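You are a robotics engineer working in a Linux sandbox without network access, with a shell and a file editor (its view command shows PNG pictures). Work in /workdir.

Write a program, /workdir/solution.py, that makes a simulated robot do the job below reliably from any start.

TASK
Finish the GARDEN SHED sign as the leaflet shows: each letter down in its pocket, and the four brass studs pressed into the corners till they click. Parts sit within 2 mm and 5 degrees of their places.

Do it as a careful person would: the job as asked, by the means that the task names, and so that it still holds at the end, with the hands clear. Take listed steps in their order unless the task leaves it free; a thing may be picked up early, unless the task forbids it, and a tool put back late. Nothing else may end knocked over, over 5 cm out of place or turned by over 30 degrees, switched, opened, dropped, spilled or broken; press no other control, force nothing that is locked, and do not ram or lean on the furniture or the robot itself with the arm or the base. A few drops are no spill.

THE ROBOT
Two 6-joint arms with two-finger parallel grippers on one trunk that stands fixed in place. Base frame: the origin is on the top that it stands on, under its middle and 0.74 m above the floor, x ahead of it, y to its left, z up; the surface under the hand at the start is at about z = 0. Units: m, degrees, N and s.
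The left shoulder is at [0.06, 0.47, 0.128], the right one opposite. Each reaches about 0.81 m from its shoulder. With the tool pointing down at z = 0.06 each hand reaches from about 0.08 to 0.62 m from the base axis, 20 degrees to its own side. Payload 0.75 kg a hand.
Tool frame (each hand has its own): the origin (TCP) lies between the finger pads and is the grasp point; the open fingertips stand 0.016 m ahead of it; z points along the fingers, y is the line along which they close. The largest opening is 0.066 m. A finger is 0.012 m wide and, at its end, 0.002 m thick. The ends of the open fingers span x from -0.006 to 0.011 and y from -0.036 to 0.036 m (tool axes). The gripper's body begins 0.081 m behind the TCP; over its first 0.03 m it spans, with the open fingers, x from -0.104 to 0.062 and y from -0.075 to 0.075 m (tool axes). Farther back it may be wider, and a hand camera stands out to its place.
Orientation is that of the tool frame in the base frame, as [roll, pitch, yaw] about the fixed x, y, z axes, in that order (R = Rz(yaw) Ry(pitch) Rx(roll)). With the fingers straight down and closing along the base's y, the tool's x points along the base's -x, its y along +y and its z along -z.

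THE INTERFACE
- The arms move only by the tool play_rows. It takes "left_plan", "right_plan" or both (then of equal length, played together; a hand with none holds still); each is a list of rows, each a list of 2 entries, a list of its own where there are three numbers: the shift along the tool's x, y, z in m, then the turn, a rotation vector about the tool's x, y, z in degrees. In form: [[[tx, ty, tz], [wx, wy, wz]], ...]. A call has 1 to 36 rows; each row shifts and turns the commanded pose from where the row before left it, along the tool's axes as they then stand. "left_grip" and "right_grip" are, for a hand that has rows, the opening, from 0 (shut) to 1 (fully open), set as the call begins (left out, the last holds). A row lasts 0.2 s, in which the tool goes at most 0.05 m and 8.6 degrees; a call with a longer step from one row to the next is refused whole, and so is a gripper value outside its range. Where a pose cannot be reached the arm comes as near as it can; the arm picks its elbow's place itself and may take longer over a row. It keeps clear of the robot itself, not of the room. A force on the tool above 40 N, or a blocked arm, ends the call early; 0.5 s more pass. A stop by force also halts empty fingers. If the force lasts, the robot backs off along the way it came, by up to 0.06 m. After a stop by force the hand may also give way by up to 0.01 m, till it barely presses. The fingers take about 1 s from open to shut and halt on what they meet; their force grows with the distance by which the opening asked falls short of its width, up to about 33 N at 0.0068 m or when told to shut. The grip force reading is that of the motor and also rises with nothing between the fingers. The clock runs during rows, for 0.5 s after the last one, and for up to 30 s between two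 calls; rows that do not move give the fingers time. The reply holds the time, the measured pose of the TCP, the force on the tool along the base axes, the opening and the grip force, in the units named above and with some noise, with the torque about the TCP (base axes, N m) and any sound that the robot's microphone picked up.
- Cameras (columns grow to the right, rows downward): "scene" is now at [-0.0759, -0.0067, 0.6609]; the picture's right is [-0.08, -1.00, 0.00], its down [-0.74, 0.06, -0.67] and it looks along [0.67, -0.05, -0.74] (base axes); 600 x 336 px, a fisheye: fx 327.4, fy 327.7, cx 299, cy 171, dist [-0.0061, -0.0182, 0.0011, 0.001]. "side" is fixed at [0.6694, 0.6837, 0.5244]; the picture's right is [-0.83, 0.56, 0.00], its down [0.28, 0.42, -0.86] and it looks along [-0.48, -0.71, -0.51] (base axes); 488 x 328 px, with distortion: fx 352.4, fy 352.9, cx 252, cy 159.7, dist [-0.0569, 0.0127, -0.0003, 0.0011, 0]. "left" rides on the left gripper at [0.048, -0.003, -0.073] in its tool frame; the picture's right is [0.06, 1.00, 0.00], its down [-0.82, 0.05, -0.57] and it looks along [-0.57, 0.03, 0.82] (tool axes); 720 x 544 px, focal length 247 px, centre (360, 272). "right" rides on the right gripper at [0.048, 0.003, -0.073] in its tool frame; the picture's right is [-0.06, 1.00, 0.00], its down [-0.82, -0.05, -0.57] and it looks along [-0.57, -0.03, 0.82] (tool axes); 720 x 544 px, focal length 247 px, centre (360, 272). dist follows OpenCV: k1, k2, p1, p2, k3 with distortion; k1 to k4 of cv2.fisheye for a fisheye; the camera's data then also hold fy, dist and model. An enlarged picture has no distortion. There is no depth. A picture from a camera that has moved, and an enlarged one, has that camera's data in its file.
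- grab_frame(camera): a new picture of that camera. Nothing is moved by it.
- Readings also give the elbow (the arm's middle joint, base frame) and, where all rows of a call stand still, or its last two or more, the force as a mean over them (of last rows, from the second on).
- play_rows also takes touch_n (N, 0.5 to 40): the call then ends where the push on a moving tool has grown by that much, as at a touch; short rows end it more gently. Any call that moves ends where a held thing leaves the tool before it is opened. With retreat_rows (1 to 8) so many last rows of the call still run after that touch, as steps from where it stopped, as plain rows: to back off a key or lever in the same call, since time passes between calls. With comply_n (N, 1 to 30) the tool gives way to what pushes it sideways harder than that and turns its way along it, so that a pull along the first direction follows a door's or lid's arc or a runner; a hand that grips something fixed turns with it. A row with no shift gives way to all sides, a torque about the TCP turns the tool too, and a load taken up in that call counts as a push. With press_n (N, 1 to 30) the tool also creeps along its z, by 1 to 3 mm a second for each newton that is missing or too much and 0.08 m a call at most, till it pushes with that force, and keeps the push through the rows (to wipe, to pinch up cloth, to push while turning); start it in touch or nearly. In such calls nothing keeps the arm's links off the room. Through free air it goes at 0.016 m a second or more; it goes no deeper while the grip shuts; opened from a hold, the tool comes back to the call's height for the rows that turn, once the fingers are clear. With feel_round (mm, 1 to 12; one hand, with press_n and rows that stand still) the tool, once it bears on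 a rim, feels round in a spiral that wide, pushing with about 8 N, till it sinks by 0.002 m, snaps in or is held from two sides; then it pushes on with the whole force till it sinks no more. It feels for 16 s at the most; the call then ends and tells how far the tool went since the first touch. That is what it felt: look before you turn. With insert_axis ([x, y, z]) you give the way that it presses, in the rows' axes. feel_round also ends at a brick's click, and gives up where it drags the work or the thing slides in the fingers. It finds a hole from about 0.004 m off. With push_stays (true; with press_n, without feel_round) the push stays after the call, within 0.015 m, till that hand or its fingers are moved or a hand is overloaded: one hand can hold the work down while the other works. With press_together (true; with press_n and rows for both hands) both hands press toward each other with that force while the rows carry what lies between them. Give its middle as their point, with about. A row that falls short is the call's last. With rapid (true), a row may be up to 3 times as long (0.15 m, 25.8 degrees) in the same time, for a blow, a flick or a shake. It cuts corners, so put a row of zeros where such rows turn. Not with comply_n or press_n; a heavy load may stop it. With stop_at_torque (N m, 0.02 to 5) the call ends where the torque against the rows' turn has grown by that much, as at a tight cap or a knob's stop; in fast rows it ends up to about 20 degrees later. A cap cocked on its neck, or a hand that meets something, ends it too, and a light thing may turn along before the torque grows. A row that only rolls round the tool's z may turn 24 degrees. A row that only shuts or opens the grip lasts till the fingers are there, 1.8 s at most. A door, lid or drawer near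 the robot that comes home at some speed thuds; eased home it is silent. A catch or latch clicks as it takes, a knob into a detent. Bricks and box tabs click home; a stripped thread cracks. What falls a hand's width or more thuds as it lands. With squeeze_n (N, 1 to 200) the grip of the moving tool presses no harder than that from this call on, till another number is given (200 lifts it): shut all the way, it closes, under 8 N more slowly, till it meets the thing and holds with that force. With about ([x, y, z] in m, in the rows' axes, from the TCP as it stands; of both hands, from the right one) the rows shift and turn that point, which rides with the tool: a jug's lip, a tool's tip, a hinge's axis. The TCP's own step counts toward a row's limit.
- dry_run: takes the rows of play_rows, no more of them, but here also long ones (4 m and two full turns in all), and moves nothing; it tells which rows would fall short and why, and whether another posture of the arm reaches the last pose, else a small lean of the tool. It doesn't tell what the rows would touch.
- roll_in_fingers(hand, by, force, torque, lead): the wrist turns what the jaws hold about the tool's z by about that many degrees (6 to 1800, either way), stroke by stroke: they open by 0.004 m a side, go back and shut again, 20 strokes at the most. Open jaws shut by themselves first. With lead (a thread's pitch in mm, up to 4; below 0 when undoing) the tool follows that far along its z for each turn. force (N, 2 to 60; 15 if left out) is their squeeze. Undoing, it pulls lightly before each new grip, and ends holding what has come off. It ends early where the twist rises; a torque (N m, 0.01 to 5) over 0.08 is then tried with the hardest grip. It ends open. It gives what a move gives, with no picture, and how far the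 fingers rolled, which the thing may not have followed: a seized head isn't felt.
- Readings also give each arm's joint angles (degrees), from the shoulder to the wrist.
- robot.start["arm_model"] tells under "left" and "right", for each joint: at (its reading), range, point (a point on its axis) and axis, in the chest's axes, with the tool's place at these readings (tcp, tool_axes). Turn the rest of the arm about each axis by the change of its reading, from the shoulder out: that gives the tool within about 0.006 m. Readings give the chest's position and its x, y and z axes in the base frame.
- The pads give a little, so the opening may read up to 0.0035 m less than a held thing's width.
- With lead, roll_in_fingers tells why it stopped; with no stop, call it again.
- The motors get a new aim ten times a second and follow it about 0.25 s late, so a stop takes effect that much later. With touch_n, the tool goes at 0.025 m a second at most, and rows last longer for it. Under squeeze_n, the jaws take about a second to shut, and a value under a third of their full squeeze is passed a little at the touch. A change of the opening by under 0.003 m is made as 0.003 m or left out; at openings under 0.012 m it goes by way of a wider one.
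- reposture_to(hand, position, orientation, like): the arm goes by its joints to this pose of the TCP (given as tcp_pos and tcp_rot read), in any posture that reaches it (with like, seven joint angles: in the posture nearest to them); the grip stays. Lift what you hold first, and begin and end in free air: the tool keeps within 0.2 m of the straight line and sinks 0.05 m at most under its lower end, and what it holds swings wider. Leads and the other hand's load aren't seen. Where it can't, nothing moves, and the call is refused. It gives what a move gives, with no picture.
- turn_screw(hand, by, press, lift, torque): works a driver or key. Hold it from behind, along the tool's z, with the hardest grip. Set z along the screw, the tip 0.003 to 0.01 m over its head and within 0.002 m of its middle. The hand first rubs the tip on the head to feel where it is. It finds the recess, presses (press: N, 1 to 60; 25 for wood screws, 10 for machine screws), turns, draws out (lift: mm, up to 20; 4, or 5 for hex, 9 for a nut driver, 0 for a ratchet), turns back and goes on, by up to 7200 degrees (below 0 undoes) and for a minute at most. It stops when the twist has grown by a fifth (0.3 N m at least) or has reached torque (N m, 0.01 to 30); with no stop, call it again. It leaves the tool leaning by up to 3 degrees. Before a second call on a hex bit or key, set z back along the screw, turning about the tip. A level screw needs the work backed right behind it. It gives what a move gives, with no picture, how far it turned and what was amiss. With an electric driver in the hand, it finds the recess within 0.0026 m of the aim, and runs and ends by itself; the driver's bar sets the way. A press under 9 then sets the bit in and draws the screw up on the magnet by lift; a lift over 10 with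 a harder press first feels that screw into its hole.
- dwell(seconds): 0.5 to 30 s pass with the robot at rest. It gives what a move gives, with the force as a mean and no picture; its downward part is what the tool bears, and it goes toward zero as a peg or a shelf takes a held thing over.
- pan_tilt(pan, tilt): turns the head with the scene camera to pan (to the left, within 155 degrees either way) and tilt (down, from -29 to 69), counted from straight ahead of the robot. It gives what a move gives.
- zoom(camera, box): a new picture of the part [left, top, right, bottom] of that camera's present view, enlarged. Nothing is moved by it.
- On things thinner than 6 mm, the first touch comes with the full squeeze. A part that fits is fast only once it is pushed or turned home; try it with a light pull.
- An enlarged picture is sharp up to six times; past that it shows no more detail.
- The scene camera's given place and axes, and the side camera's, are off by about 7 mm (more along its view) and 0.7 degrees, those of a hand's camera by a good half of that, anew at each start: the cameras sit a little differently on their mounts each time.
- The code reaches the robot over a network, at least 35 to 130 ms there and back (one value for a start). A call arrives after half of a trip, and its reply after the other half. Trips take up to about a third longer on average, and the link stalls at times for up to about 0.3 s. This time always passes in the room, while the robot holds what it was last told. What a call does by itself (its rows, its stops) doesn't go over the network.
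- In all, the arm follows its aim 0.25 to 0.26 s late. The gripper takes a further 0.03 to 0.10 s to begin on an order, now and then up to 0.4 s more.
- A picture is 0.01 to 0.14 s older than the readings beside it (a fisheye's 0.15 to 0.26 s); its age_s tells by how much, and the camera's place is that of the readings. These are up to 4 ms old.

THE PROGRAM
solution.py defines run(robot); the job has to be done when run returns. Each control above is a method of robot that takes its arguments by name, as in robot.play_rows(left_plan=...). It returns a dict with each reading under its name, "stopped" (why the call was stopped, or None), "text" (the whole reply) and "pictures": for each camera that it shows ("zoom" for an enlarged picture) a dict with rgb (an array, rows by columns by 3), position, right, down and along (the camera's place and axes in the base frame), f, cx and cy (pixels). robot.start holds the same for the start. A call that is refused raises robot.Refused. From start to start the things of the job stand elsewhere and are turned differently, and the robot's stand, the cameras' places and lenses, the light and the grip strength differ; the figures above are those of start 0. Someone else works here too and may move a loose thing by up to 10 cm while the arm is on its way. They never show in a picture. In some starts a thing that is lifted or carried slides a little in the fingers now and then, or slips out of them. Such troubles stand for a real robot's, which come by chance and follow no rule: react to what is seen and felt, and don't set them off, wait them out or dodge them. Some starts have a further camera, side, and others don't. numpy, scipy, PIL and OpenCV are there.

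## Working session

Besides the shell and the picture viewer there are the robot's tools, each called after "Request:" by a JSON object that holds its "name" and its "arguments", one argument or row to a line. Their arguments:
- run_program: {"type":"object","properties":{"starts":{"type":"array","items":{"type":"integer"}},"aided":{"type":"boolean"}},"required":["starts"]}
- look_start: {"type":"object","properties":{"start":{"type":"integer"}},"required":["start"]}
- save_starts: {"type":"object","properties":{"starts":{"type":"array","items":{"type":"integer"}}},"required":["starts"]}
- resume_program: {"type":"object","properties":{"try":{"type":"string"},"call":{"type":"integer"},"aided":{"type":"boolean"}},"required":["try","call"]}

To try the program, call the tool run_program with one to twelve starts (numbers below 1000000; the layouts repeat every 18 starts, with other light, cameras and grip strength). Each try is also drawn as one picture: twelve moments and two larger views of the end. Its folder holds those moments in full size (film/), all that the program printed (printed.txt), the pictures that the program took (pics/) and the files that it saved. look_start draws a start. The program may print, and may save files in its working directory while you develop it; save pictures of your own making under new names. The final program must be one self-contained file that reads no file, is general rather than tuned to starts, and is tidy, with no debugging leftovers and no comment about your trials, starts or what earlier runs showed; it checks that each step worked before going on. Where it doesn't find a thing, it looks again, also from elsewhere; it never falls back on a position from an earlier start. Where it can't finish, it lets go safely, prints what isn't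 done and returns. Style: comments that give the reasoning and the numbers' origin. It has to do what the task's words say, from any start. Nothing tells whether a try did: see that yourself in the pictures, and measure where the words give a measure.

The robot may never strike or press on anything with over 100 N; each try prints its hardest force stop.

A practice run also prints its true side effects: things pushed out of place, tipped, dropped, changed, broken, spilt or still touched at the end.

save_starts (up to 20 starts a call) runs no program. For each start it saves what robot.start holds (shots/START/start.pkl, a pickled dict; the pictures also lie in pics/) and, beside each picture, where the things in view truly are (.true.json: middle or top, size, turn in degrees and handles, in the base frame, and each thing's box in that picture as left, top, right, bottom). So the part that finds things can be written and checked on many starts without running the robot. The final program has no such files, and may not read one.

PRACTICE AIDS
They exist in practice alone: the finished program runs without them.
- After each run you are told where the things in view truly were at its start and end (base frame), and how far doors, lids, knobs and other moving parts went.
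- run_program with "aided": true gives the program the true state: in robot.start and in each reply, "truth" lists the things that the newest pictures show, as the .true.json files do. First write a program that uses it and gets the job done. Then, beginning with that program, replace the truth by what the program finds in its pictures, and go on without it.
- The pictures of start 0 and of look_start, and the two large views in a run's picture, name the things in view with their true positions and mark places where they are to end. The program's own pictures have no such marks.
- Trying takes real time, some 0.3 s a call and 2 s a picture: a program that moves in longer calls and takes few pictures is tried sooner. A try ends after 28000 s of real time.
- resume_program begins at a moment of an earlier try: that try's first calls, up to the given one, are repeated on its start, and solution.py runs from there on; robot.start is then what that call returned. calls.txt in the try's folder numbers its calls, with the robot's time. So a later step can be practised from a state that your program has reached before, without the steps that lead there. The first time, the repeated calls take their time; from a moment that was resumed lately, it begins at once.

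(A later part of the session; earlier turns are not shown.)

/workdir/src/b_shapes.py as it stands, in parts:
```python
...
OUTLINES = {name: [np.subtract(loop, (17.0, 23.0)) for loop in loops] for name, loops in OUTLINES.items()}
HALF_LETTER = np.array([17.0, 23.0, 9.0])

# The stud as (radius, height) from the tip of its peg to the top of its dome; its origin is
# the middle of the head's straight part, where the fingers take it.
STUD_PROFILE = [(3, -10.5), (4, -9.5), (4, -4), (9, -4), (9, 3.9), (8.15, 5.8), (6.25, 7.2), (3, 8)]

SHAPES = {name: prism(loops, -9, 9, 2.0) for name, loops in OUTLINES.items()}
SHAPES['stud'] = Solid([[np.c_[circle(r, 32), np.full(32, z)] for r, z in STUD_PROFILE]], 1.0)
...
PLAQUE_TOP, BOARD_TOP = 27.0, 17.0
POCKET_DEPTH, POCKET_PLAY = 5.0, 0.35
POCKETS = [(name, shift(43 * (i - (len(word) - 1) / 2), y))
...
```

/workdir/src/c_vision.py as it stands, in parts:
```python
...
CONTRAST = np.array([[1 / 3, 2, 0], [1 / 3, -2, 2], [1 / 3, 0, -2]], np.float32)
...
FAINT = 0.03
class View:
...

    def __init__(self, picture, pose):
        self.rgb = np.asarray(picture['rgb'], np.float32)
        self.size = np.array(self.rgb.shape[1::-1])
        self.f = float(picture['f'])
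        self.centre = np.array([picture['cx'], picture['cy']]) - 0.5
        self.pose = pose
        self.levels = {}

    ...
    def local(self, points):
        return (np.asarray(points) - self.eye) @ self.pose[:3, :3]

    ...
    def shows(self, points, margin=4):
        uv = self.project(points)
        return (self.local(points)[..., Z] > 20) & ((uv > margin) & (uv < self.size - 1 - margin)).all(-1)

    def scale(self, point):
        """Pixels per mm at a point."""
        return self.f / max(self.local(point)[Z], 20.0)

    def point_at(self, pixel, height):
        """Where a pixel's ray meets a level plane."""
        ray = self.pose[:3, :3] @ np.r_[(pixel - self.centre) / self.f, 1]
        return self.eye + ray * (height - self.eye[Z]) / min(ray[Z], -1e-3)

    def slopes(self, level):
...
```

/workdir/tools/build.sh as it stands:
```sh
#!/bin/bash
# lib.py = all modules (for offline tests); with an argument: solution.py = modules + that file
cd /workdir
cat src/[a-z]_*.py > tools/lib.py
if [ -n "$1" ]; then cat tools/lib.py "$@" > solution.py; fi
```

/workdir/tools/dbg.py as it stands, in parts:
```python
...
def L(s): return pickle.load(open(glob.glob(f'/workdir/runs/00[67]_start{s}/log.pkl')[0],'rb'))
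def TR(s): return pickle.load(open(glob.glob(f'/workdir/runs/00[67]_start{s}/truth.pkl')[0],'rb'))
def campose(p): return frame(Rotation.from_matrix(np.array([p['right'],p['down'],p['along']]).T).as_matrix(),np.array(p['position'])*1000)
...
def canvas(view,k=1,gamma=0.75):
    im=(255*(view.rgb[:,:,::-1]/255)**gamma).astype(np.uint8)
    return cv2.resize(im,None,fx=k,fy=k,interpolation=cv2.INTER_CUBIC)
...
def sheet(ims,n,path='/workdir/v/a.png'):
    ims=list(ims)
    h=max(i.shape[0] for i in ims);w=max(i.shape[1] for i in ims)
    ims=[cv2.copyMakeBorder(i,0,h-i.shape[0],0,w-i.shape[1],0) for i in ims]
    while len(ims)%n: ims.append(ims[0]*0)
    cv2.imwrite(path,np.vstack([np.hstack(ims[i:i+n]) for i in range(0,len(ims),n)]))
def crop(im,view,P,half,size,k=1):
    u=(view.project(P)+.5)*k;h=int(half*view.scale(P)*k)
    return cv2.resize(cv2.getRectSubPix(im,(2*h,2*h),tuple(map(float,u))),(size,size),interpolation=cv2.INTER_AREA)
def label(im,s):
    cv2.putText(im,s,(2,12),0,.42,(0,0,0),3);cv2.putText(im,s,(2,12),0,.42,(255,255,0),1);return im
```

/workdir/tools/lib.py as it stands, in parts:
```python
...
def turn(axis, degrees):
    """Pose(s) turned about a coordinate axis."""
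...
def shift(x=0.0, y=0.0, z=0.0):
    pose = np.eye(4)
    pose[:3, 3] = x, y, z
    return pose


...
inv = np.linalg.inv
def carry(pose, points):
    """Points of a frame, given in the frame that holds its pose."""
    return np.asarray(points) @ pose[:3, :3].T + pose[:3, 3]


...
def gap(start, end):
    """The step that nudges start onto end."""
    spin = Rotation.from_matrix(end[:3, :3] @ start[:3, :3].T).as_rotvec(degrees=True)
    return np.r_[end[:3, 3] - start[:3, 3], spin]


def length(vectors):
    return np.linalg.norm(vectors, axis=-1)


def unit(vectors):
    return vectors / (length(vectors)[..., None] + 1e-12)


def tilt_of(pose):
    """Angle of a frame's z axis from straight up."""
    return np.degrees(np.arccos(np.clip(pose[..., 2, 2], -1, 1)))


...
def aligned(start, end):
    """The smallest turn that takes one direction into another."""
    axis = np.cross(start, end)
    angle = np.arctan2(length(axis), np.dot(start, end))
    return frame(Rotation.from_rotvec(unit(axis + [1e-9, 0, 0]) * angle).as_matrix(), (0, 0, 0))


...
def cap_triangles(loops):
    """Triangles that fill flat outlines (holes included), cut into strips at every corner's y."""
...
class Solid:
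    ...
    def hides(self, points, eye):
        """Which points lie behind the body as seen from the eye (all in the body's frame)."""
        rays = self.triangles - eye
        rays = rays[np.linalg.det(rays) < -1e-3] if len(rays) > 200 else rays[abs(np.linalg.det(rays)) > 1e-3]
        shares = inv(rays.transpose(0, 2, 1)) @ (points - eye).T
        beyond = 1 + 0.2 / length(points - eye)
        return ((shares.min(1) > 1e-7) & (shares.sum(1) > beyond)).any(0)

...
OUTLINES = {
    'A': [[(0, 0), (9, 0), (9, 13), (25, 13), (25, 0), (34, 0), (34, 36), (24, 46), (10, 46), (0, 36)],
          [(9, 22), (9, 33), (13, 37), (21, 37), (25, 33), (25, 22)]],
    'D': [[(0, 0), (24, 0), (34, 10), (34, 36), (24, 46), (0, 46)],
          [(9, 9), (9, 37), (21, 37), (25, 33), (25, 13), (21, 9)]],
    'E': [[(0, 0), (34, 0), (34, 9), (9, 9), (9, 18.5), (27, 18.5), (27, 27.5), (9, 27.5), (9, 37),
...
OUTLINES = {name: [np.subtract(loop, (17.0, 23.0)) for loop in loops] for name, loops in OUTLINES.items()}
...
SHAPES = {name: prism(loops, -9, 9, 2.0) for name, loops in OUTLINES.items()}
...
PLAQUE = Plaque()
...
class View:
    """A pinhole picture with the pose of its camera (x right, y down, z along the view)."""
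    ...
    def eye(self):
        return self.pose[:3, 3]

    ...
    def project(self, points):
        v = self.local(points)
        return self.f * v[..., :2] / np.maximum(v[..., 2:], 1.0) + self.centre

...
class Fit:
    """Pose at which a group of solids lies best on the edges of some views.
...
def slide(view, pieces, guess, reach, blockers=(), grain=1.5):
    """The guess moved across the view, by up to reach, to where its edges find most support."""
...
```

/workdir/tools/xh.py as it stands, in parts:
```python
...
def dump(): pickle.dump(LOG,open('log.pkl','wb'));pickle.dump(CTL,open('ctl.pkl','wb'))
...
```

View /workdir/v/a.png

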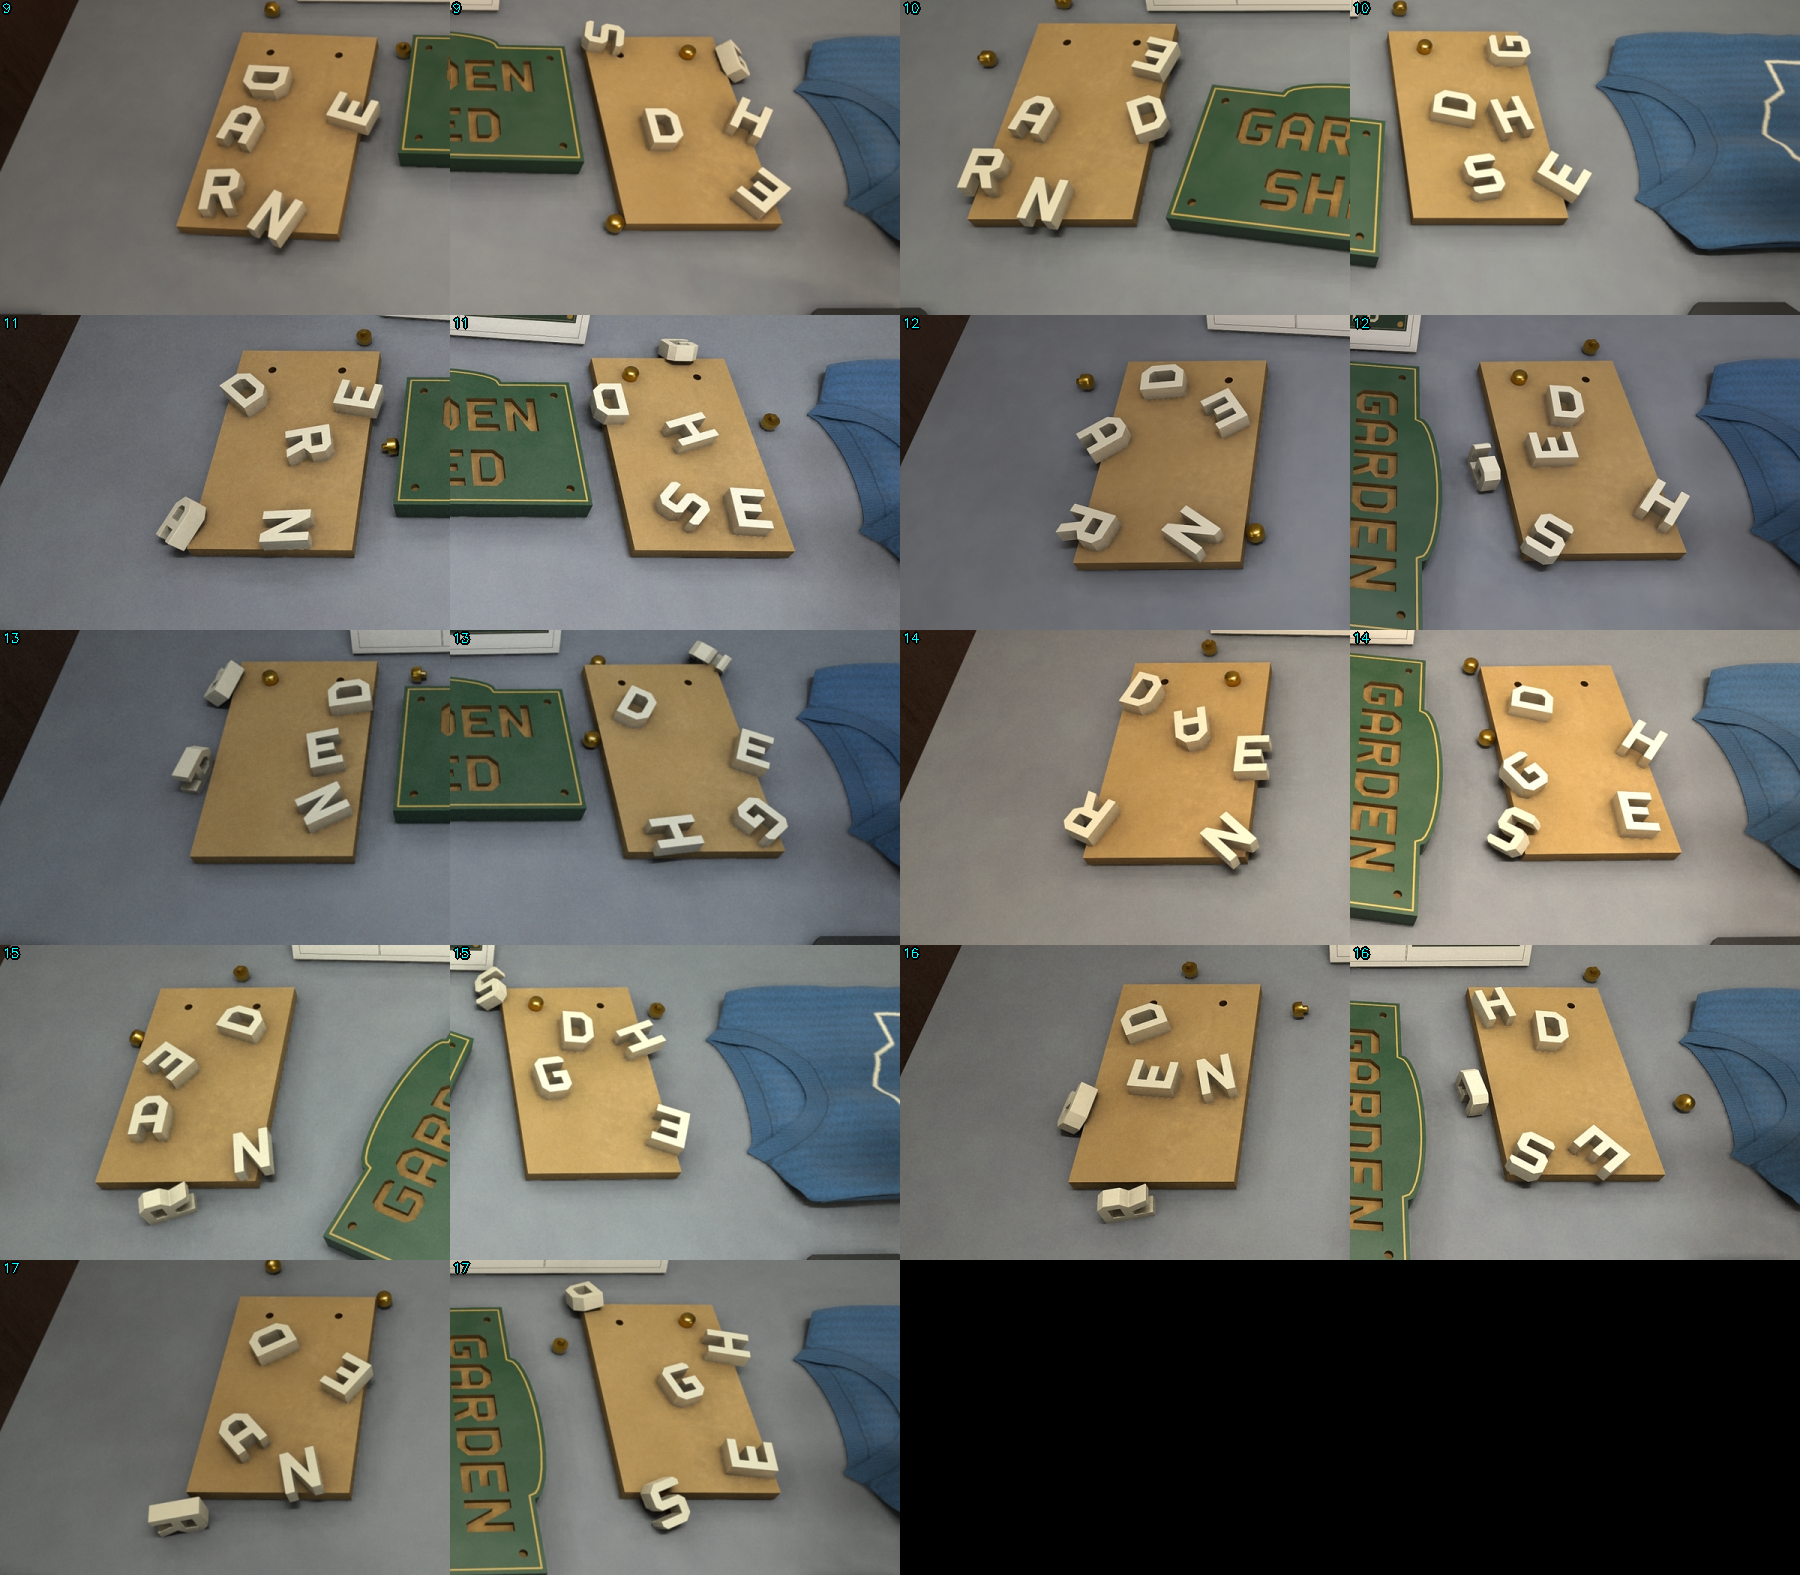

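```bash
cd /workdir && cat >> tools/dbg.py <<'EOF'
def mosaic0(pics,f=1000.):
    lo=np.min([-np.array([p['cx'],p['cy']])/p['f'] for p in pics],0);hi=np.max([(np.array(p['rgb'].shape[1::-1])-[p['cx'],p['cy']])/p['f'] for p in pics],0)
    size=((hi-lo)*f).astype(int);out=np.zeros((size[1],size[0],3),np.uint8);c=-lo*f
    for p in pics:
        k=f/p['f'];o=c-.5-k*(np.array([p['cx'],p['cy']])-.5)
        cv2.warpAffine(p['rgb'],np.array([[k,0,o[0]],[0,k,o[1]]]),tuple(size),out,cv2.INTER_LINEAR,cv2.BORDER_TRANSPARENT)
    return dict(pics[0],rgb=out,f=f,cx=c[0],cy=c[1])
EOF
cat > tools/t.py <<'EOF'
from dbg import *
ims=[]
for s in (18,33,31):
    lg=L(s)
    m=mosaic0([lg[k]['pic'] for k in (1,2,4,3)])
    rgb=m['rgb'][150:800].astype(np.float32)
    lo=np.log(cv2.GaussianBlur(rgb,(0,0),.8)+8)
    ref=np.median(lo[rgb.sum(2)>0],0);d=lo-ref
    print(m['rgb'].shape,np.exp(ref))
    a=np.dstack([128+200*(d[...,1]-d[...,2])*.6,128+400*(d[...,1]-d[...,0])*.6,128+100*d.mean(2)]).clip(0,255).astype(np.uint8)
    ims+=[rgb[:,:,::-1].astype(np.uint8),a[:,:,::-1]]
sheet([cv2.resize(i,None,fx=.66,fy=.66,interpolation=cv2.INTER_AREA) for i in ims],2)
EOF
python tools/t.py
```

```text
(1080, 1458, 3) [131.34 133.12 119.77]
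(1081, 1458, 3) [135.53 138.73 129.84]
(1080, 1459, 3) [106.29 110.55 108.85]
```

View /workdir/v/a.png

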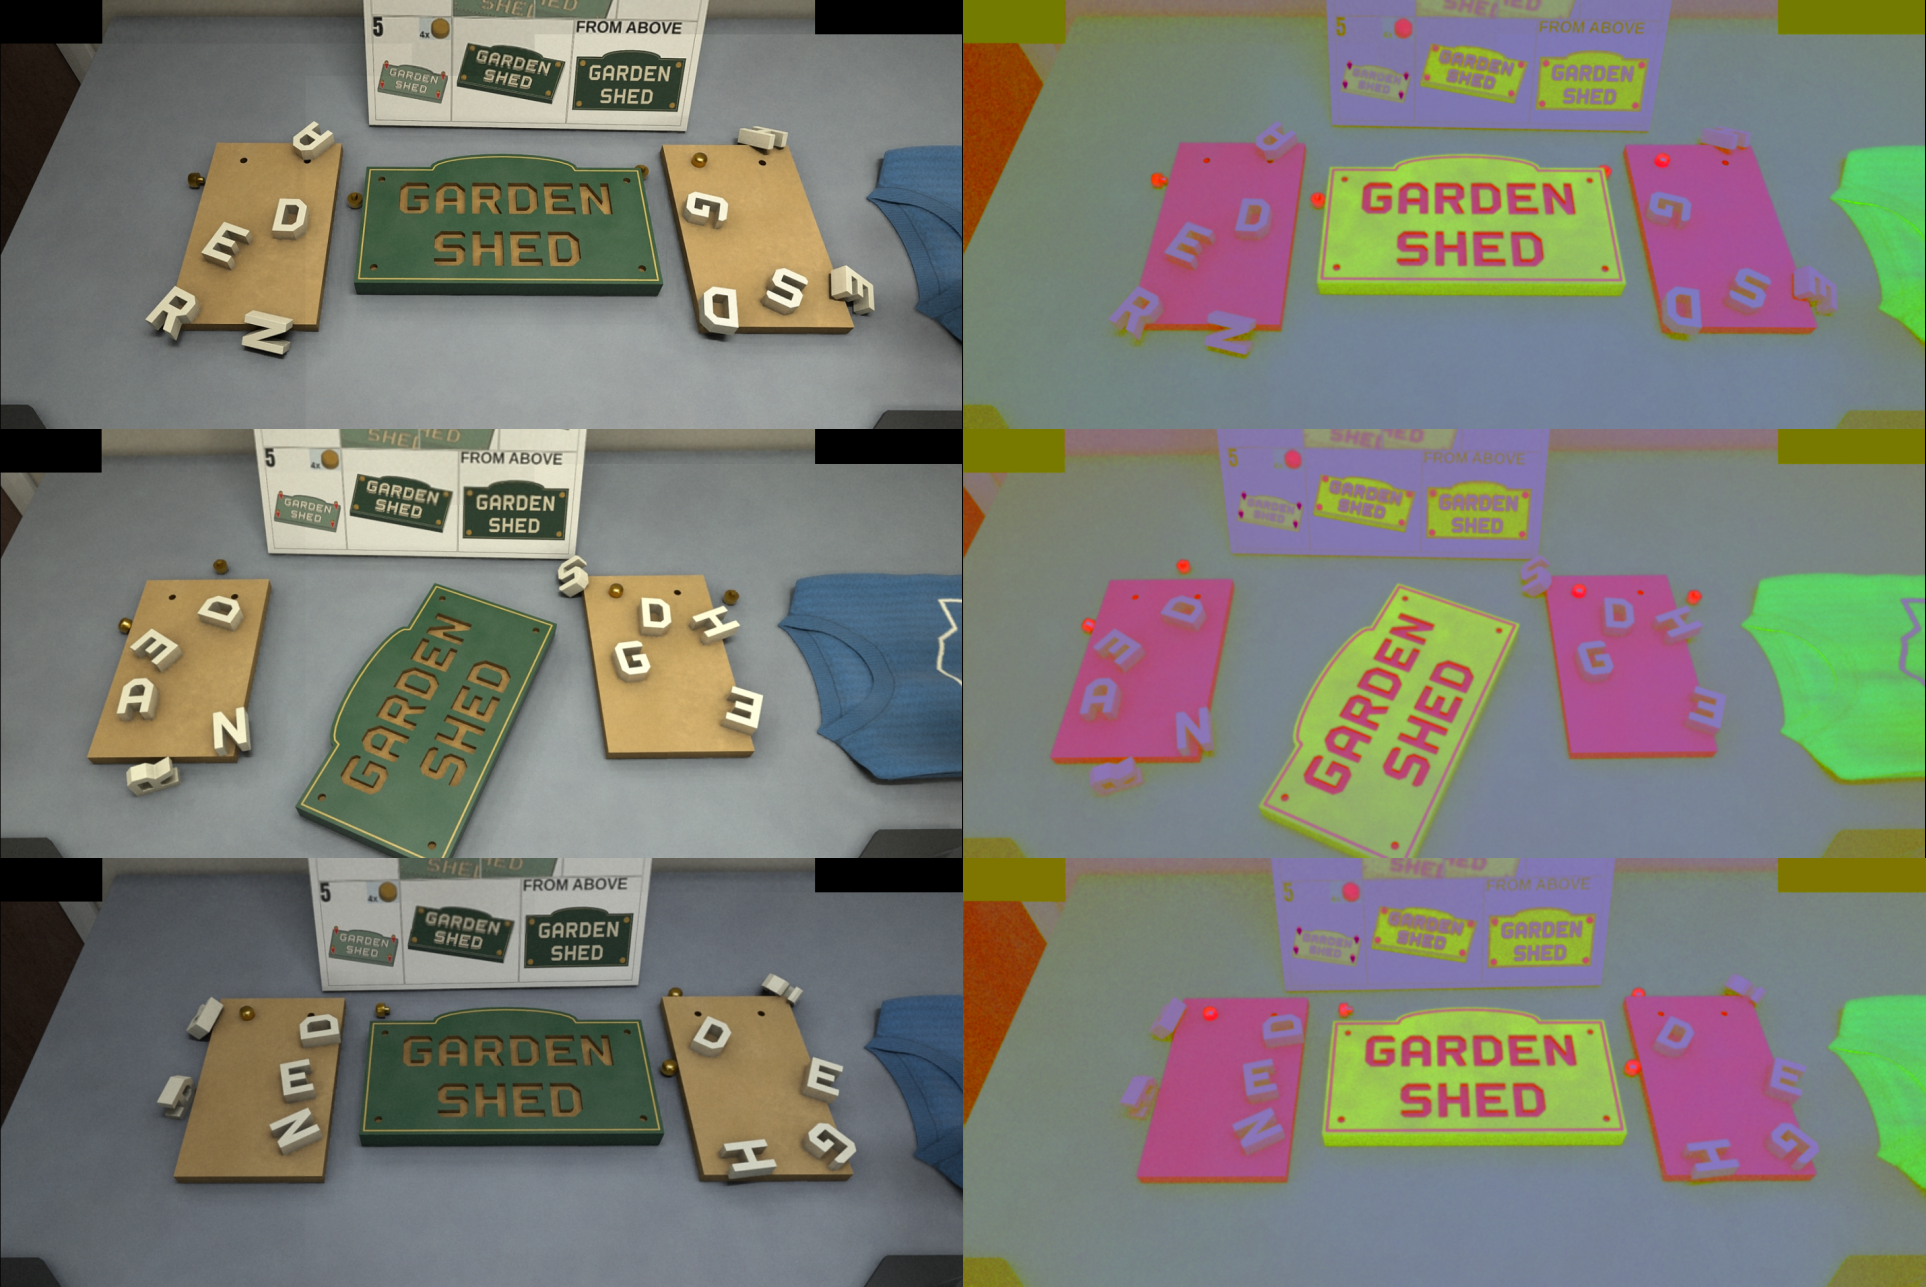

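```bash
cd /workdir && cat > tools/t.py <<'EOF'
from dbg import *
R={}
def add(k,v): R.setdefault(k,[]).append(v)
for s in range(18,36):
    lg=L(s);tr=TR(s)
    m=mosaic0([lg[k]['pic'] for k in (1,2,4,3)]);v=View(m,campose(m))
    t=[t for t in tr if 'plaque' in t['name']][0]
    PL=shift(t['centre'][0]*1000,t['centre'][1]*1000,27)@turn(Z,t['yaw']);P=[(PLAQUE,np.eye(4))]
    f=Fit([v],P,PL,[15,15,15,2,2,2],3,start=slide(v,P,PL,25,grain=2)[0])
    v.pose=PL@inv(f.pose)@v.pose
    lo=np.log(cv2.GaussianBlur(v.rgb,(0,0),.8)+8)
    ref=np.median(lo[v.rgb.sum(2)>0],0);d=lo-ref
    T=np.dstack([d.mean(2),d[...,0]-d[...,1],d[...,1]-d[...,2]])
    def at(p):
        u=v.project(np.atleast_2d(p)).round().astype(int);return T[u[:,1].clip(0,T.shape[0]-1),u[:,0].clip(0,T.shape[1]-1)]
    add('table',at([[x,y,0] for x in(100,130) for y in range(-300,301,40)]+[[600,y,0] for y in(300,400,500,-350,-450)]))
    add('plaque',at(carry(PL,[[x,y,0] for x in(-145,145) for y in(-40,0,20)])))
    add('leaflet',at([[575,y,25] for y in(-60,-55,-50,60,65,70)]))
    add('shirt',at([[380,-620,15],[340,-620,15]]))
    errs=[]
    for t in tr:
        c=np.array(t['centre'])*1000
        if 'cut' in t['name'] and t['tilt']==0:
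            n=t['name'][4].upper();G=shift(*c)@turn(Z,t['yaw']);Lp=[(SHAPES[n],np.eye(4))]
            g=Fit([v],Lp,G,[8,8,.1,.1,.1,3],2,start=slide(v,Lp,G,8)[0]);errs.append(gap(G,g.pose)[[0,1,5]])
            tri=cap_triangles([np.c_[l,np.full(len(l),9)] for l in OUTLINES[n]]);ar=length(np.cross(tri[:,1]-tri[:,0],tri[:,2]-tri[:,0]))
            add('ltop',at(carry(g.pose,tri[ar>60].mean(1))))
            S=SHAPES[n];p=S.points[S.points[:,2]==9]*[1,1,0];eye=carry(inv(g.pose),v.eye);nn=S.faces[:,S.points[:,2]==9].sum(0)*[1,1,0]
            ok=~S.hides(p,eye)&((unit(eye-p)*nn).sum(1)>.35);add('lside',at(carry(g.pose,p[ok])))
        if 'stud' in t['name']: add('stud',at(c+np.array([[a,b,0] for a in(-3,0,3) for b in(-3,0,3)])))
        if 'board' in t['name']:
            add('board',at(c+np.array([[a,b,8] for a in(-60,0,60) for b in(-30,0,30)])));add('bside',at(c+np.array([[-130,b,0] for b in(-30,0,30)])))
    errs=np.array(errs);print(s,round(f.score,2),'err mean',errs.mean(0),'max',abs(errs).max(0))
for k,v in R.items():
    v=np.vstack(v);print(k,len(v),*[np.percentile(v[:,i],[2,10,30,50,70,90,98]) for i in range(3)])
EOF
python tools/t.py
```

```text
18 0.91 err mean [-0.14  0.07 -0.13] max [0.27 0.25 1.12]
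19 0.9 err mean [ 0.1   0.02 -0.29] max [1.57 0.48 1.22]
20 0.88 err mean [-0.55 -0.24 -0.01] max [1.45 0.59 0.65]
21 0.91 err mean [ 0.02 -0.8   0.43] max [3.19 1.46 1.18]
22 0.88 err mean [-0.44 -0.53  0.38] max [1.36 0.97 0.69]
23 0.91 err mean [-0.66 -0.18  0.5 ] max [3.2  0.97 1.35]
24 0.89 err mean [-0.17  0.1  -0.41] max [3.11 1.13 0.75]
25 0.89 err mean [-0.2  -0.15 -0.37] max [2.56 0.6  0.85]
26 0.88 err mean [-0.75  0.35 -0.55] max [3.09 1.31 1.11]
27 0.86 err mean [-0.28  0.92 -0.41] max [3.02 1.67 1.19]
28 0.88 err mean [-0.06 -0.64 -0.38] max [2.11 1.63 0.79]
29 0.91 err mean [-0.04  0.15  0.14] max [0.18 0.57 0.59]
30 0.93 err mean [ 0.21  0.21 -0.3 ] max [1.02 0.61 0.89]
31 0.88 err mean [-0.13  0.07  0.41] max [0.3  0.26 1.07]
32 0.9 err mean [0.52 0.27 0.05] max [1.83 0.93 0.65]
33 0.89 err mean [ 0.15 -0.56 -0.42] max [2.38 1.12 1.15]
34 0.92 err mean [ 0.21  0.07 -0.12] max [1.81 0.69 0.7 ]
35 0.88 err mean [-0.49  0.12  0.39] max [2.87 0.7  0.82]
table 666 [-0.21 -0.02  0.04  0.13  0.16  0.19  0.22] [-0.03 -0.03 -0.02 -0.02 -0.01 -0.01 -0.  ] [-0.07 -0.07 -0.06 -0.05 -0.05 -0.04 -0.03]
plaque 108 [-0.63 -0.6  -0.55 -0.5  -0.35 -0.26 -0.17] [-0.33 -0.32 -0.31 -0.3  -0.24 -0.2  -0.18] [0.15 0.16 0.2  0.25 0.26 0.28 0.3 ]
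leaflet 108 [-0.9  -0.56  0.37  0.41  0.42  0.45  0.46] [-0.12 -0.03  0.02  0.03  0.03  0.04  0.13] [-0.04  0.02  0.03  0.04  0.05  0.16  0.46]
shirt 36 [-0.55 -0.49 -0.43 -0.39 -0.33 -0.29 -0.25] [-0.36 -0.34 -0.32 -0.3  -0.29 -0.26 -0.19] [-0.3  -0.28 -0.28 -0.27 -0.26 -0.24 -0.2 ]
ltop 1770 [0.4  0.43 0.47 0.53 0.57 0.61 0.63] [-0.05 -0.01  0.01  0.03  0.04  0.05  0.05] [0.   0.05 0.08 0.1  0.11 0.12 0.12]
lside 5127 [-0.74 -0.6  -0.4  -0.18 -0.09 -0.02  0.07] [0.04 0.06 0.1  0.12 0.13 0.16 0.18] [0.1  0.14 0.19 0.21 0.24 0.27 0.31]
stud 648 [-1.42 -1.21 -0.94 -0.77 -0.35  0.17  0.44] [0.02 0.12 0.23 0.28 0.32 0.38 0.43] [0.27 0.45 0.89 1.1  1.23 1.44 1.65]
board 27 [-0.3   0.02  0.11  0.16  0.17  0.56  0.6 ] [0.02 0.05 0.19 0.2  0.2  0.21 0.21] [0.08 0.1  0.37 0.38 0.39 0.41 0.42]
bside 9 [-0.88 -0.86 -0.82 -0.75 -0.7  -0.68 -0.68] [0.19 0.2  0.2  0.21 0.22 0.22 0.23] [0.34 0.34 0.36 0.37 0.38 0.4  0.41]
```

```bash
cd /workdir && mv src/d_arm.py src/f_arm.py && cat > src/d_recognise.py <<'EOF'

# ---------------------------------------------------------------- telling what a thing is

# Each stuff as ranges of brightness, redness (red over green) and yellowness (green over blue),
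# all as logarithms relative to the table's grey, so that light and colour cast drop out.
STUFFS = {
    'cream': [(-0.9, 9), (-0.04, 0.19), (0.09, 0.35)],
    'paper': [(0.1, 9), (-0.03, 0.12), (0.03, 0.2)],
    'wood': [(-1.2, 9), (0.13, 0.4), (0.33, 0.62)],
    'brass': [(-2.2, 9), (0.05, 0.7), (0.72, 9)],
    'green': [(-2, 9), (-9, -0.1), (0.08, 9)],
    'blue': [(-2, 9), (-9, -0.12), (-9, -0.08)],
}


def stuff(view, name):
    """Mask of the pixels that have a stuff's colour."""
    low, high = np.array(STUFFS[name]).T
    return cv2.inRange(view.tints(), low, high) // 255


def disc(radius):
    return cv2.getStructuringElement(cv2.MORPH_ELLIPSE, (2 * int(radius) + 1,) * 2)


def paint(mask, triangles, value):
    for triangle in np.round(16 * np.clip(triangles, -1e4, 1e4)).astype(np.int32):
        cv2.fillConvexPoly(mask, triangle, value, shift=4)
    return mask


def shadow(view, placed):
    """Mask of the pixels that placed solids cover."""
    mask = np.zeros(view.rgb.shape[:2], np.uint8)
    for solid, pose in placed:
        triangles = carry(pose, solid.triangles)
        paint(mask, view.project(triangles[(view.local(triangles)[..., Z] > 5).all(1)]), 1)
    return mask


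class Gallery:
    """Small drawings of every letter from 200 directions (14 degrees apart), to match a view with.

    A drawing has three layers: the silhouette, and the edges as the cosine and sine of twice their
    direction, so that edges which cross cancel and edges which run together add up.
    """
    CELL, CELLS, PLAY = 2.5, 28, 3

    def __init__(self):
        height = np.linspace(-1, 1, 200)
        around = np.arange(200) * np.pi * (3 - 5 ** 0.5)
        directions = np.c_[np.sqrt(1 - height ** 2)[:, None] * np.c_[np.cos(around), np.sin(around)], height]
        self.turns = [aligned(direction, [0, 0, -1]) for direction in directions]
        drawings = np.array([self.draw(SHAPES[name], spin) for name in OUTLINES for spin in self.turns])
        self.drawings = unit(drawings.reshape(len(drawings), -1))

    def draw(self, solid, spin):
        size = int(self.CELL * self.CELLS)
        points, tangents, _ = solid.edges(-1e4 * spin[2, :3])
        u, v = np.round(carry(spin, points)[:, :2] + (size - 1) / 2).astype(int).T
        run = carry(spin, tangents) @ [1, 1j, 0]
        edges = np.zeros((size, size), complex)
        np.add.at(edges, (v, u), 2 * run ** 2 / (abs(run) + 1e-6))
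        fill = paint(np.zeros((size, size), np.float32), carry(spin, solid.triangles)[..., :2] + (size - 1) / 2, 1)
        layers = np.dstack([0.35 * (fill - cv2.GaussianBlur(fill, (0, 0), 4)), edges.real, edges.imag])
        return cv2.resize(cv2.GaussianBlur(layers.astype(np.float32), (0, 0), 1.2), (self.CELLS,) * 2,
                          interpolation=cv2.INTER_AREA)

    def guesses(self, view, point, cream):
        """For each letter its likeliest poses near a point, as (match, name, pose), best first."""
        # Look straight at the point, 1 mm to a pixel.
        ray = view.local(point)
        aim = aligned([0, 0, 1], unit(ray))
        mm = np.arange(-50, 50.5)
        grid = np.dstack([*np.meshgrid(mm, mm), np.zeros((101, 101))])
        pixels = view.project(point + grid @ (view.pose @ aim)[:3, :3].T).astype(np.float32)
        image = cv2.GaussianBlur(np.dstack([view.rgb, cream.astype(np.float32)]), (0, 0), 0.35 * view.scale(point))
        patch = cv2.remap(image, pixels, None, cv2.INTER_LINEAR, borderMode=cv2.BORDER_REPLICATE)
        logs = np.log(patch[..., :3] + 12) @ CONTRAST
        slopes = cv2.Sobel(logs, -1, 1, 0, scale=1 / 8) + 1j * cv2.Sobel(logs, -1, 0, 1, scale=1 / 8)
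        edges = -(slopes ** 2).sum(2)
        edges *= (cv2.dilate(patch[..., 3], disc(2)) + 0.2) / (abs(edges) + (2 * FAINT) ** 2)
        layers = cv2.GaussianBlur(np.dstack([2 * patch[..., 3], edges.real, edges.imag]).astype(np.float32), (0, 0), 1.2)

        size = self.CELLS + 2 * self.PLAY
        moves = np.argwhere(disc(self.PLAY))
        rolls = np.arange(0, 360, 10)
        windows = []
        for roll in rolls:
            axes = self.CELL * turn(Z, roll)[:2, :2]
            turned = cv2.warpAffine(layers, np.c_[axes, 50 - axes.sum(1) * (size - 1) / 2], (size, size),
                                    flags=cv2.INTER_LINEAR | cv2.WARP_INVERSE_MAP)
            turned[..., 1:] = turned[..., 1:] @ turn(Z, 2 * roll)[:2, :2]
            windows += [turned[v:v + self.CELLS, u:u + self.CELLS].ravel() for u, v in moves]
        matches = (self.drawings @ np.array(windows).T).reshape(len(OUTLINES), len(self.turns), len(rolls), -1)
        found = []
        for name, match in zip(OUTLINES, matches):
            best = match.max(2)
            kept = []
            for way, roll in zip(*np.unravel_index(np.argsort(-best, None)[:150], best.shape)):
                move = self.CELL * (moves[match[way, roll].argmax()] - self.PLAY)
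                pose = view.pose @ shift(*ray) @ aim @ turn(Z, rolls[roll]) @ shift(*move) @ self.turns[way]
                if len(kept) < 4 and all(length(gap(other, pose @ same)[3:]) > 25
                                         for other in kept for same in LOOKALIKES[name]):
                    kept.append(pose)
                    found.append((best[way, roll], name, pose))
        return sorted(found, key=lambda guess: -guess[0])
EOF
python - <<'EOF'
import re
p='/workdir/src/c_vision.py';s=open(p).read()
s=s.replace('''    def __init__(self, picture, pose):
        self.rgb''','''    def __init__(self, picture, pose, grey=None):
        self.grey = grey
        self.rgb''')
s=s.replace('''    def point_at(self, pixel, height):
        """Where a pixel's ray meets a level plane."""
        ray = self.pose[:3, :3] @ np.r_[(pixel - self.centre) / self.f, 1]
        return self.eye + ray * (height - self.eye[Z]) / min(ray[Z], -1e-3)
''','''    def point_at(self, pixels, height):
        """Where pixels' rays meet a level plane."""
        rays = (pixels - self.centre) / self.f @ self.pose[:3, :2].T + self.pose[:3, 2]
        return self.eye + rays * (height - self.eye[Z]) / np.minimum(rays[..., 2:], -1e-3)

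    def grey_at(self, points):
        """The middle colour at those of some points that the picture shows."""
        u, v = self.project(points[self.shows(points)]).astype(int).T
        return np.median(self.rgb[v, u], 0)

    def tints(self):
        """Brightness, redness and yellowness of each pixel, against the table's grey."""
        if 'tints' not in self.levels:
            logs = np.log((cv2.GaussianBlur(self.rgb, (0, 0), 0.9) + 8) / (self.grey + 8))
            self.levels['tints'] = (logs @ CONTRAST * [1, 0.5, 0.5]).astype(np.float32)
        return self.levels['tints']
''')
open(p,'w').write(s)
p='/workdir/src/b_shapes.py';s=open(p).read()
s=s.replace('''HALF_LETTER = np.array([17.0, 23.0, 9.0])
''','''HALF_LETTER = np.array([17.0, 23.0, 9.0])
# Half turns after which a letter is the same, and those after which it shows its back but looks the same.
SAME = {name: turn(Z, np.array([0, 180] if name in 'HNS' else [0])) for name in OUTLINES}
FLIPS = {'A': turn(Y, 180), 'H': turn(Y, 180), 'D': turn(X, 180), 'E': turn(X, 180)}
LOOKALIKES = {name: [*same, *(same @ FLIPS[name] if name in FLIPS else [])] for name, same in SAME.items()}
SAME['stud'] = turn(Z, np.arange(0, 360, 10))
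''')
s=s.replace("POCKET_DEPTH, POCKET_PLAY = 5.0, 0.35","POCKET_DEPTH, POCKET_PLAY = 7.0, 0.35")
open(p,'w').write(s)
EOF
tools/build.sh
cat >> tools/dbg.py <<'EOF'
def sview(s):
    lg=L(s);tr=TR(s)
    m=mosaic0([lg[k]['pic'] for k in (1,2,4,3)]);v=View(m,campose(m))
    t=[t for t in tr if 'plaque' in t['name']][0]
    PL=shift(t['centre'][0]*1000,t['centre'][1]*1000,27)@turn(Z,t['yaw']);P=[(PLAQUE,np.eye(4))]
    f=Fit([v],P,PL,[15,15,15,2,2,2],3,start=slide(v,P,PL,25,grain=2)[0])
    v.pose=PL@inv(f.pose)@v.pose
    v.grey=v.grey_at(np.array([[x,y,0.] for x in(100,130) for y in range(-300,301,20)]))
    return v,tr,PL
EOF
cat > tools/t.py <<'EOF'
from dbg import *
t0=time.time();G=Gallery();print('gallery',time.time()-t0)
ims=[];bad=0
for s in range(18,36):
    v,tr,PL=sview(s)
    cream=cv2.morphologyEx(stuff(v,'cream'),cv2.MORPH_OPEN,disc(2))
    for t in tr:
        if 'cut' not in t['name']: continue
        c=np.array(t['centre'])*1000;n=t['name'][4].upper()
        t0=time.time();gs=G.guesses(v,c+[3,-2,0],cream);dt=time.time()-t0
        k=[i for i,g in enumerate(gs) if g[1]==n and abs(min(tilt_of(g[2]),180-tilt_of(g[2]))-t['tilt'])<18]
        if not k or k[0]>0: print(s,n,t['tilt'],k[:1],[(g[1],round(float(g[0]),2),int(tilt_of(g[2]))) for g in gs[:4]]);bad+=1
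        if t['tilt']>0:
            im=canvas(v);im[...,0]=np.where(cream,255,im[...,0])
            ims.append(label(crop(im,v,c,45,180),f'{s} {n} {t["tilt"]} {k[:1]}'))
print(dt,bad);sheet(ims,10)
EOF
python tools/t.py
```

```text
gallery 0.6054468154907227
20 E 0 [1] [('E', 12.05, 65), ('E', 12.04, 173), ('E', 10.73, 157), ('E', 9.95, 177)]
27 G 43 [1] [('D', 9.55, 44), ('G', 9.53, 42), ('D', 9.45, 47), ('D', 9.37, 141)]
30 G 90 [1] [('S', 10.59, 92), ('G', 10.52, 90), ('D', 10.24, 92), ('D', 10.09, 90)]
31 R 44 [1] [('D', 9.89, 43), ('R', 9.8, 43), ('E', 9.75, 43), ('A', 9.62, 43)]
31 S 47 [2] [('E', 8.59, 135), ('N', 8.57, 40), ('S', 8.5, 43), ('N', 8.42, 139)]
32 G 0 [1] [('G', 6.21, 31), ('G', 6.19, 13), ('G', 5.63, 140), ('D', 5.59, 168)]
32 D 0 [7] [('D', 7.77, 158), ('D', 7.69, 111), ('D', 7.66, 64), ('H', 7.48, 111)]
0.0947268009185791 7
```

View /workdir/v/a.png

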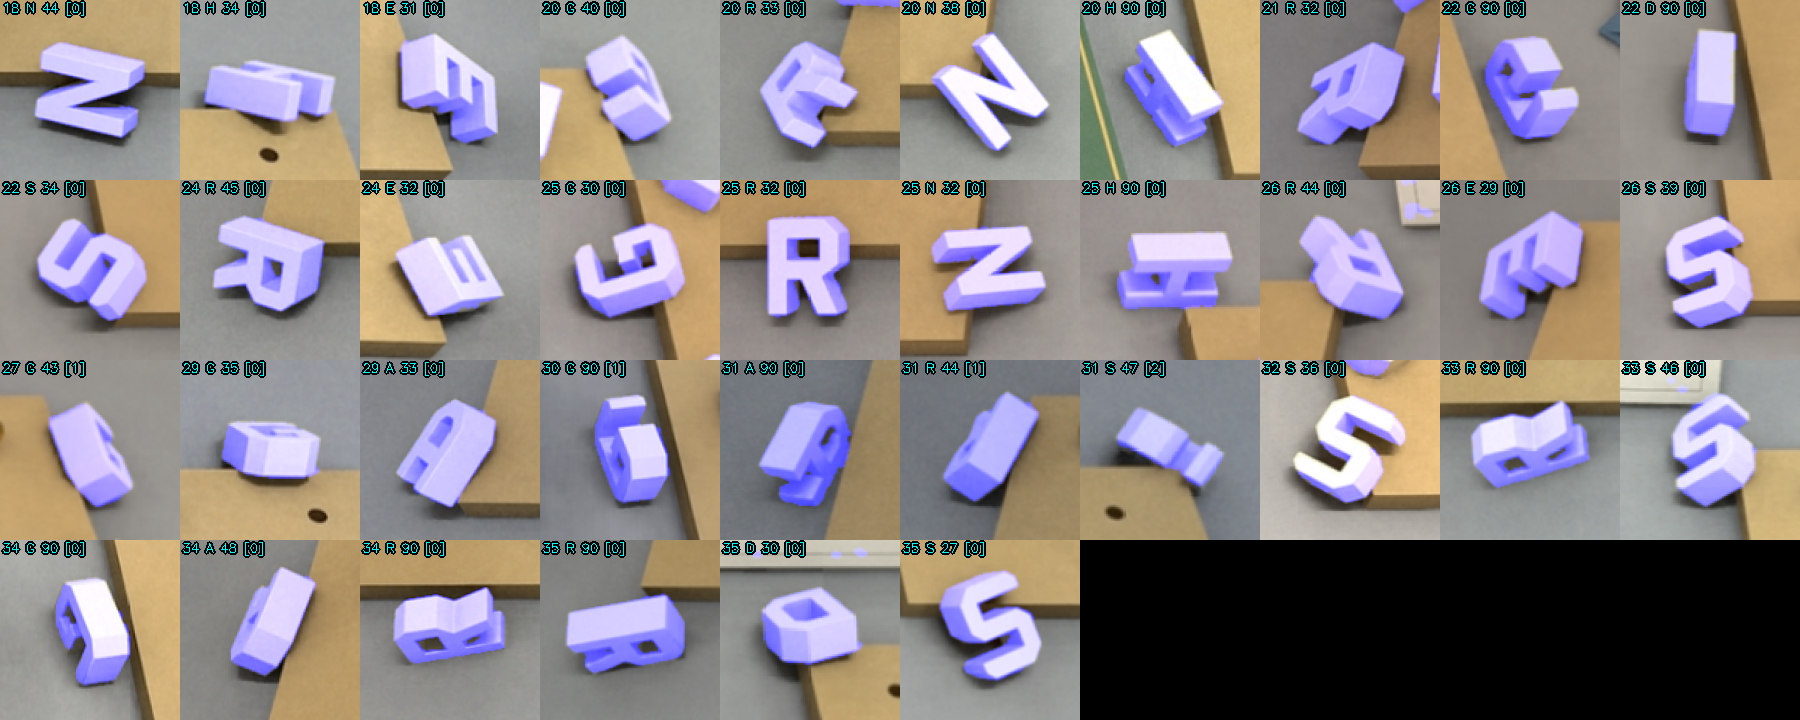

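```bash
cd /workdir && python - <<'EOF'
p='/workdir/src/d_recognise.py';s=open(p).read()
s=s.replace('''    return cv2.inRange(view.tints(), low, high) // 255
''','''    mask = cv2.inRange(view.tints(), low, high) > 0
    if name in ('cream', 'paper'):
        # Where the picture is burnt out, these two show no tint any more.
        mask |= (view.rgb[..., 0] > 238) & (view.rgb[..., 2] > 200)
    return mask.astype(np.uint8)
''')
open(p,'w').write(s)
EOF
tools/build.sh
cat > tools/t.py <<'EOF'
from dbg import *
G=Gallery();out=[]
for s in range(18,36):
    v,tr,PL=sview(s)
    cream=cv2.morphologyEx(stuff(v,'cream'),cv2.MORPH_OPEN,disc(2))
    for t in tr:
        if 'cut' not in t['name']: continue
        c=np.array(t['centre'])*1000;n=t['name'][4].upper()
        t0=time.time();gs=G.guesses(v,c+[3,-2,0],cream)
        R=[]
        for m,name,pose in gs[:12]:
            if m<.7*gs[0][0]: break
            f=Fit([v],[(SHAPES[name],np.eye(4))],pose,[6,6,6,12,12,12],2.5)
            sh=shadow(v,[(SHAPES[name],f.pose)]);k=v.scale(c)
            ring=cv2.dilate(sh,disc(4*k))
            miss=((sh>0)&(cream==0)).sum()/k**2;extra=((ring>sh)&(cream>0)).sum()/k**2
            R.append((name,f.pose,m,f.score,f.count,miss,extra,sh.sum()/k**2))
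        out.append((s,n,t,R))
    print(s,time.time()-t0,end='; ')
pickle.dump(out,open('/tmp/o.pkl','wb'))
EOF
python tools/t.py
cat > tools/t2.py <<'EOF'
from dbg import *
out=pickle.load(open('/tmp/o.pkl','rb'))
def ok(n,t,r):
    tl=tilt_of(r[1]);tl=min(tl,180-tl) if n in FLIPS else tl
    return r[0]==n and abs(tl-t['tilt'])<10
M={'m':lambda r:r[2]/10,'sc':lambda r:r[3],'sqrt':lambda r:r[3]*np.sqrt(r[4])/15,'lin':lambda r:(r[3]-.4)*r[4]/100,
 'mask':lambda r:-(r[5]+r[6])/r[7],'sc+mask':lambda r:r[3]-(r[5]+r[6])/r[7],'sqrt+mask':lambda r:r[3]*np.sqrt(r[4])/15-(r[5]+r[6])/r[7],
 'sqrt+2mask':lambda r:r[3]*np.sqrt(r[4])/15-2*(r[5]+r[6])/r[7]}
for k,f in M.items():
    mg=[]
    for s,n,t,R in out:
        a=max([f(r) for r in R if ok(n,t,r)],default=-9);b=max([f(r) for r in R if not ok(n,t,r)],default=-9)
        mg.append((round(float(a-b),2),s,n,t['tilt']))
    print(k,sorted(mg)[:9])
good=np.array([max([r for r in R if ok(n,t,r)],key=M['sqrt+mask'])[2:] for s,n,t,R in out if any(ok(n,t,r) for r in R)])
print(np.percentile(np.c_[good,(good[:,3]+good[:,4])/good[:,5]],[0,2,10,50,90,98,100],axis=0))
bad=np.array([max([r for r in R if not ok(n,t,r)],key=M['sqrt+mask'])[2:] for s,n,t,R in out if any(not ok(n,t,r) for r in R)])
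print(np.percentile(np.c_[bad,(bad[:,3]+bad[:,4])/bad[:,5]],[0,2,10,50,90,98,100],axis=0))
EOF
python tools/t2.py
```

```text
18 0.19282960891723633; 19 0.20775532722473145; 20 0.1496119499206543; 21 0.18593811988830566; 22 0.13219356536865234; 23 0.28536200523376465; 24 0.18240880966186523; 25 0.19797205924987793; 26 0.2790067195892334; 27 0.16842389106750488; 28 0.27089858055114746; 29 0.24696874618530273; 30 0.23268890380859375; 31 0.2223372459411621; 32 0.21745991706848145; 33 0.18820595741271973; 34 0.2329578399658203; 35 0.24804472923278809; m [(-0.01, 30, 'G', 90), (-0.01, 31, 'R', 44), (-0.01, 31, 'S', 47), (-0.0, 20, 'E', 0), (-0.0, 27, 'G', 43), (0.0, 34, 'A', 48), (0.01, 33, 'R', 90), (0.02, 22, 'D', 90), (0.04, 18, 'H', 34)]
sc [(0.0, 20, 'N', 38), (-0.0, 31, 'S', 47), (0.04, 22, 'D', 90), (0.06, 18, 'H', 34), (0.07, 25, 'E', 0), (0.08, 20, 'H', 90), (0.09, 22, 'H', 0), (0.09, 27, 'G', 43), (0.09, 29, 'G', 35)]
sqrt [(0.02, 20, 'N', 38), (0.03, 22, 'D', 90), (0.05, 18, 'H', 34), (0.06, 34, 'A', 48), (0.07, 20, 'H', 90), (0.07, 29, 'G', 35), (0.08, 31, 'S', 47), (0.08, 34, 'N', 0), (0.09, 27, 'G', 43)]
lin [(0.04, 20, 'N', 38), (0.06, 22, 'D', 90), (0.1, 18, 'H', 34), (0.13, 34, 'A', 48), (0.15, 20, 'H', 90), (0.17, 29, 'G', 35), (0.18, 31, 'S', 47), (0.19, 31, 'R', 44), (0.2, 27, 'G', 43)]
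mask [(-0.04, 28, 'H', 0), (-0.02, 18, 'E', 0), (-0.02, 22, 'H', 0), (-0.02, 32, 'E', 0), (-0.01, 22, 'E', 0), (-0.01, 26, 'D', 0), (-0.01, 26, 'H', 0), (-0.01, 29, 'E', 0), (-0.01, 31, 'S', 47)]
sc+mask [(0.0, 20, 'N', 38), (0.0, 31, 'S', 47), (0.06, 18, 'H', 34), (0.07, 22, 'H', 0), (0.08, 20, 'H', 90), (0.1, 29, 'G', 35), (0.11, 25, 'H', 90), (0.12, 23, 'H', 0), (0.12, 24, 'H', 0)]
sqrt+mask [(0.02, 20, 'N', 38), (0.05, 18, 'H', 34), (0.08, 20, 'H', 90), (0.08, 22, 'H', 0), (0.08, 31, 'S', 47), (0.09, 29, 'G', 35), (0.11, 22, 'D', 90), (0.11, 25, 'H', 90), (0.11, 27, 'G', 43)]
sqrt+2mask [(0.02, 20, 'N', 38), (0.05, 18, 'H', 34), (0.07, 22, 'H', 0), (0.08, 20, 'H', 90), (0.09, 31, 'S', 47), (0.1, 29, 'G', 35), (0.11, 24, 'H', 0), (0.11, 25, 'H', 90), (0.12, 23, 'H', 0)]
[[   8.15    0.68  180.     11.67    0.76 1022.08    0.03]
 [   8.81    0.7   190.16   18.57    6.   1296.83    0.03]
 [   9.64    0.74  205.     36.19   11.46 1467.34    0.04]
 [  11.72    0.8   226.     85.59   29.2  1748.42    0.07]
 [  13.1     0.86  250.1   177.29   56.9  1882.13    0.12]
 [  13.86    0.88  263.    319.71   81.2  1963.31    0.22]
 [  14.21    0.92  264.    542.36  294.42 2004.85    0.3 ]]
[[   7.81    0.3   181.      8.11    0.76 1033.82    0.04]
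 [   8.21    0.42  188.58   22.05   14.7  1239.22    0.06]
 [   8.74    0.46  207.     51.15   24.56 1440.74    0.07]
 [   9.79    0.57  229.    116.63   59.29 1740.46    0.11]
 [  11.11    0.67  251.    231.19  128.2  1882.22    0.19]
 [  12.11    0.73  261.42  340.97  204.01 1967.02    0.25]
 [  13.76    0.81  264.    464.58  291.07 2004.85    0.28]]
```

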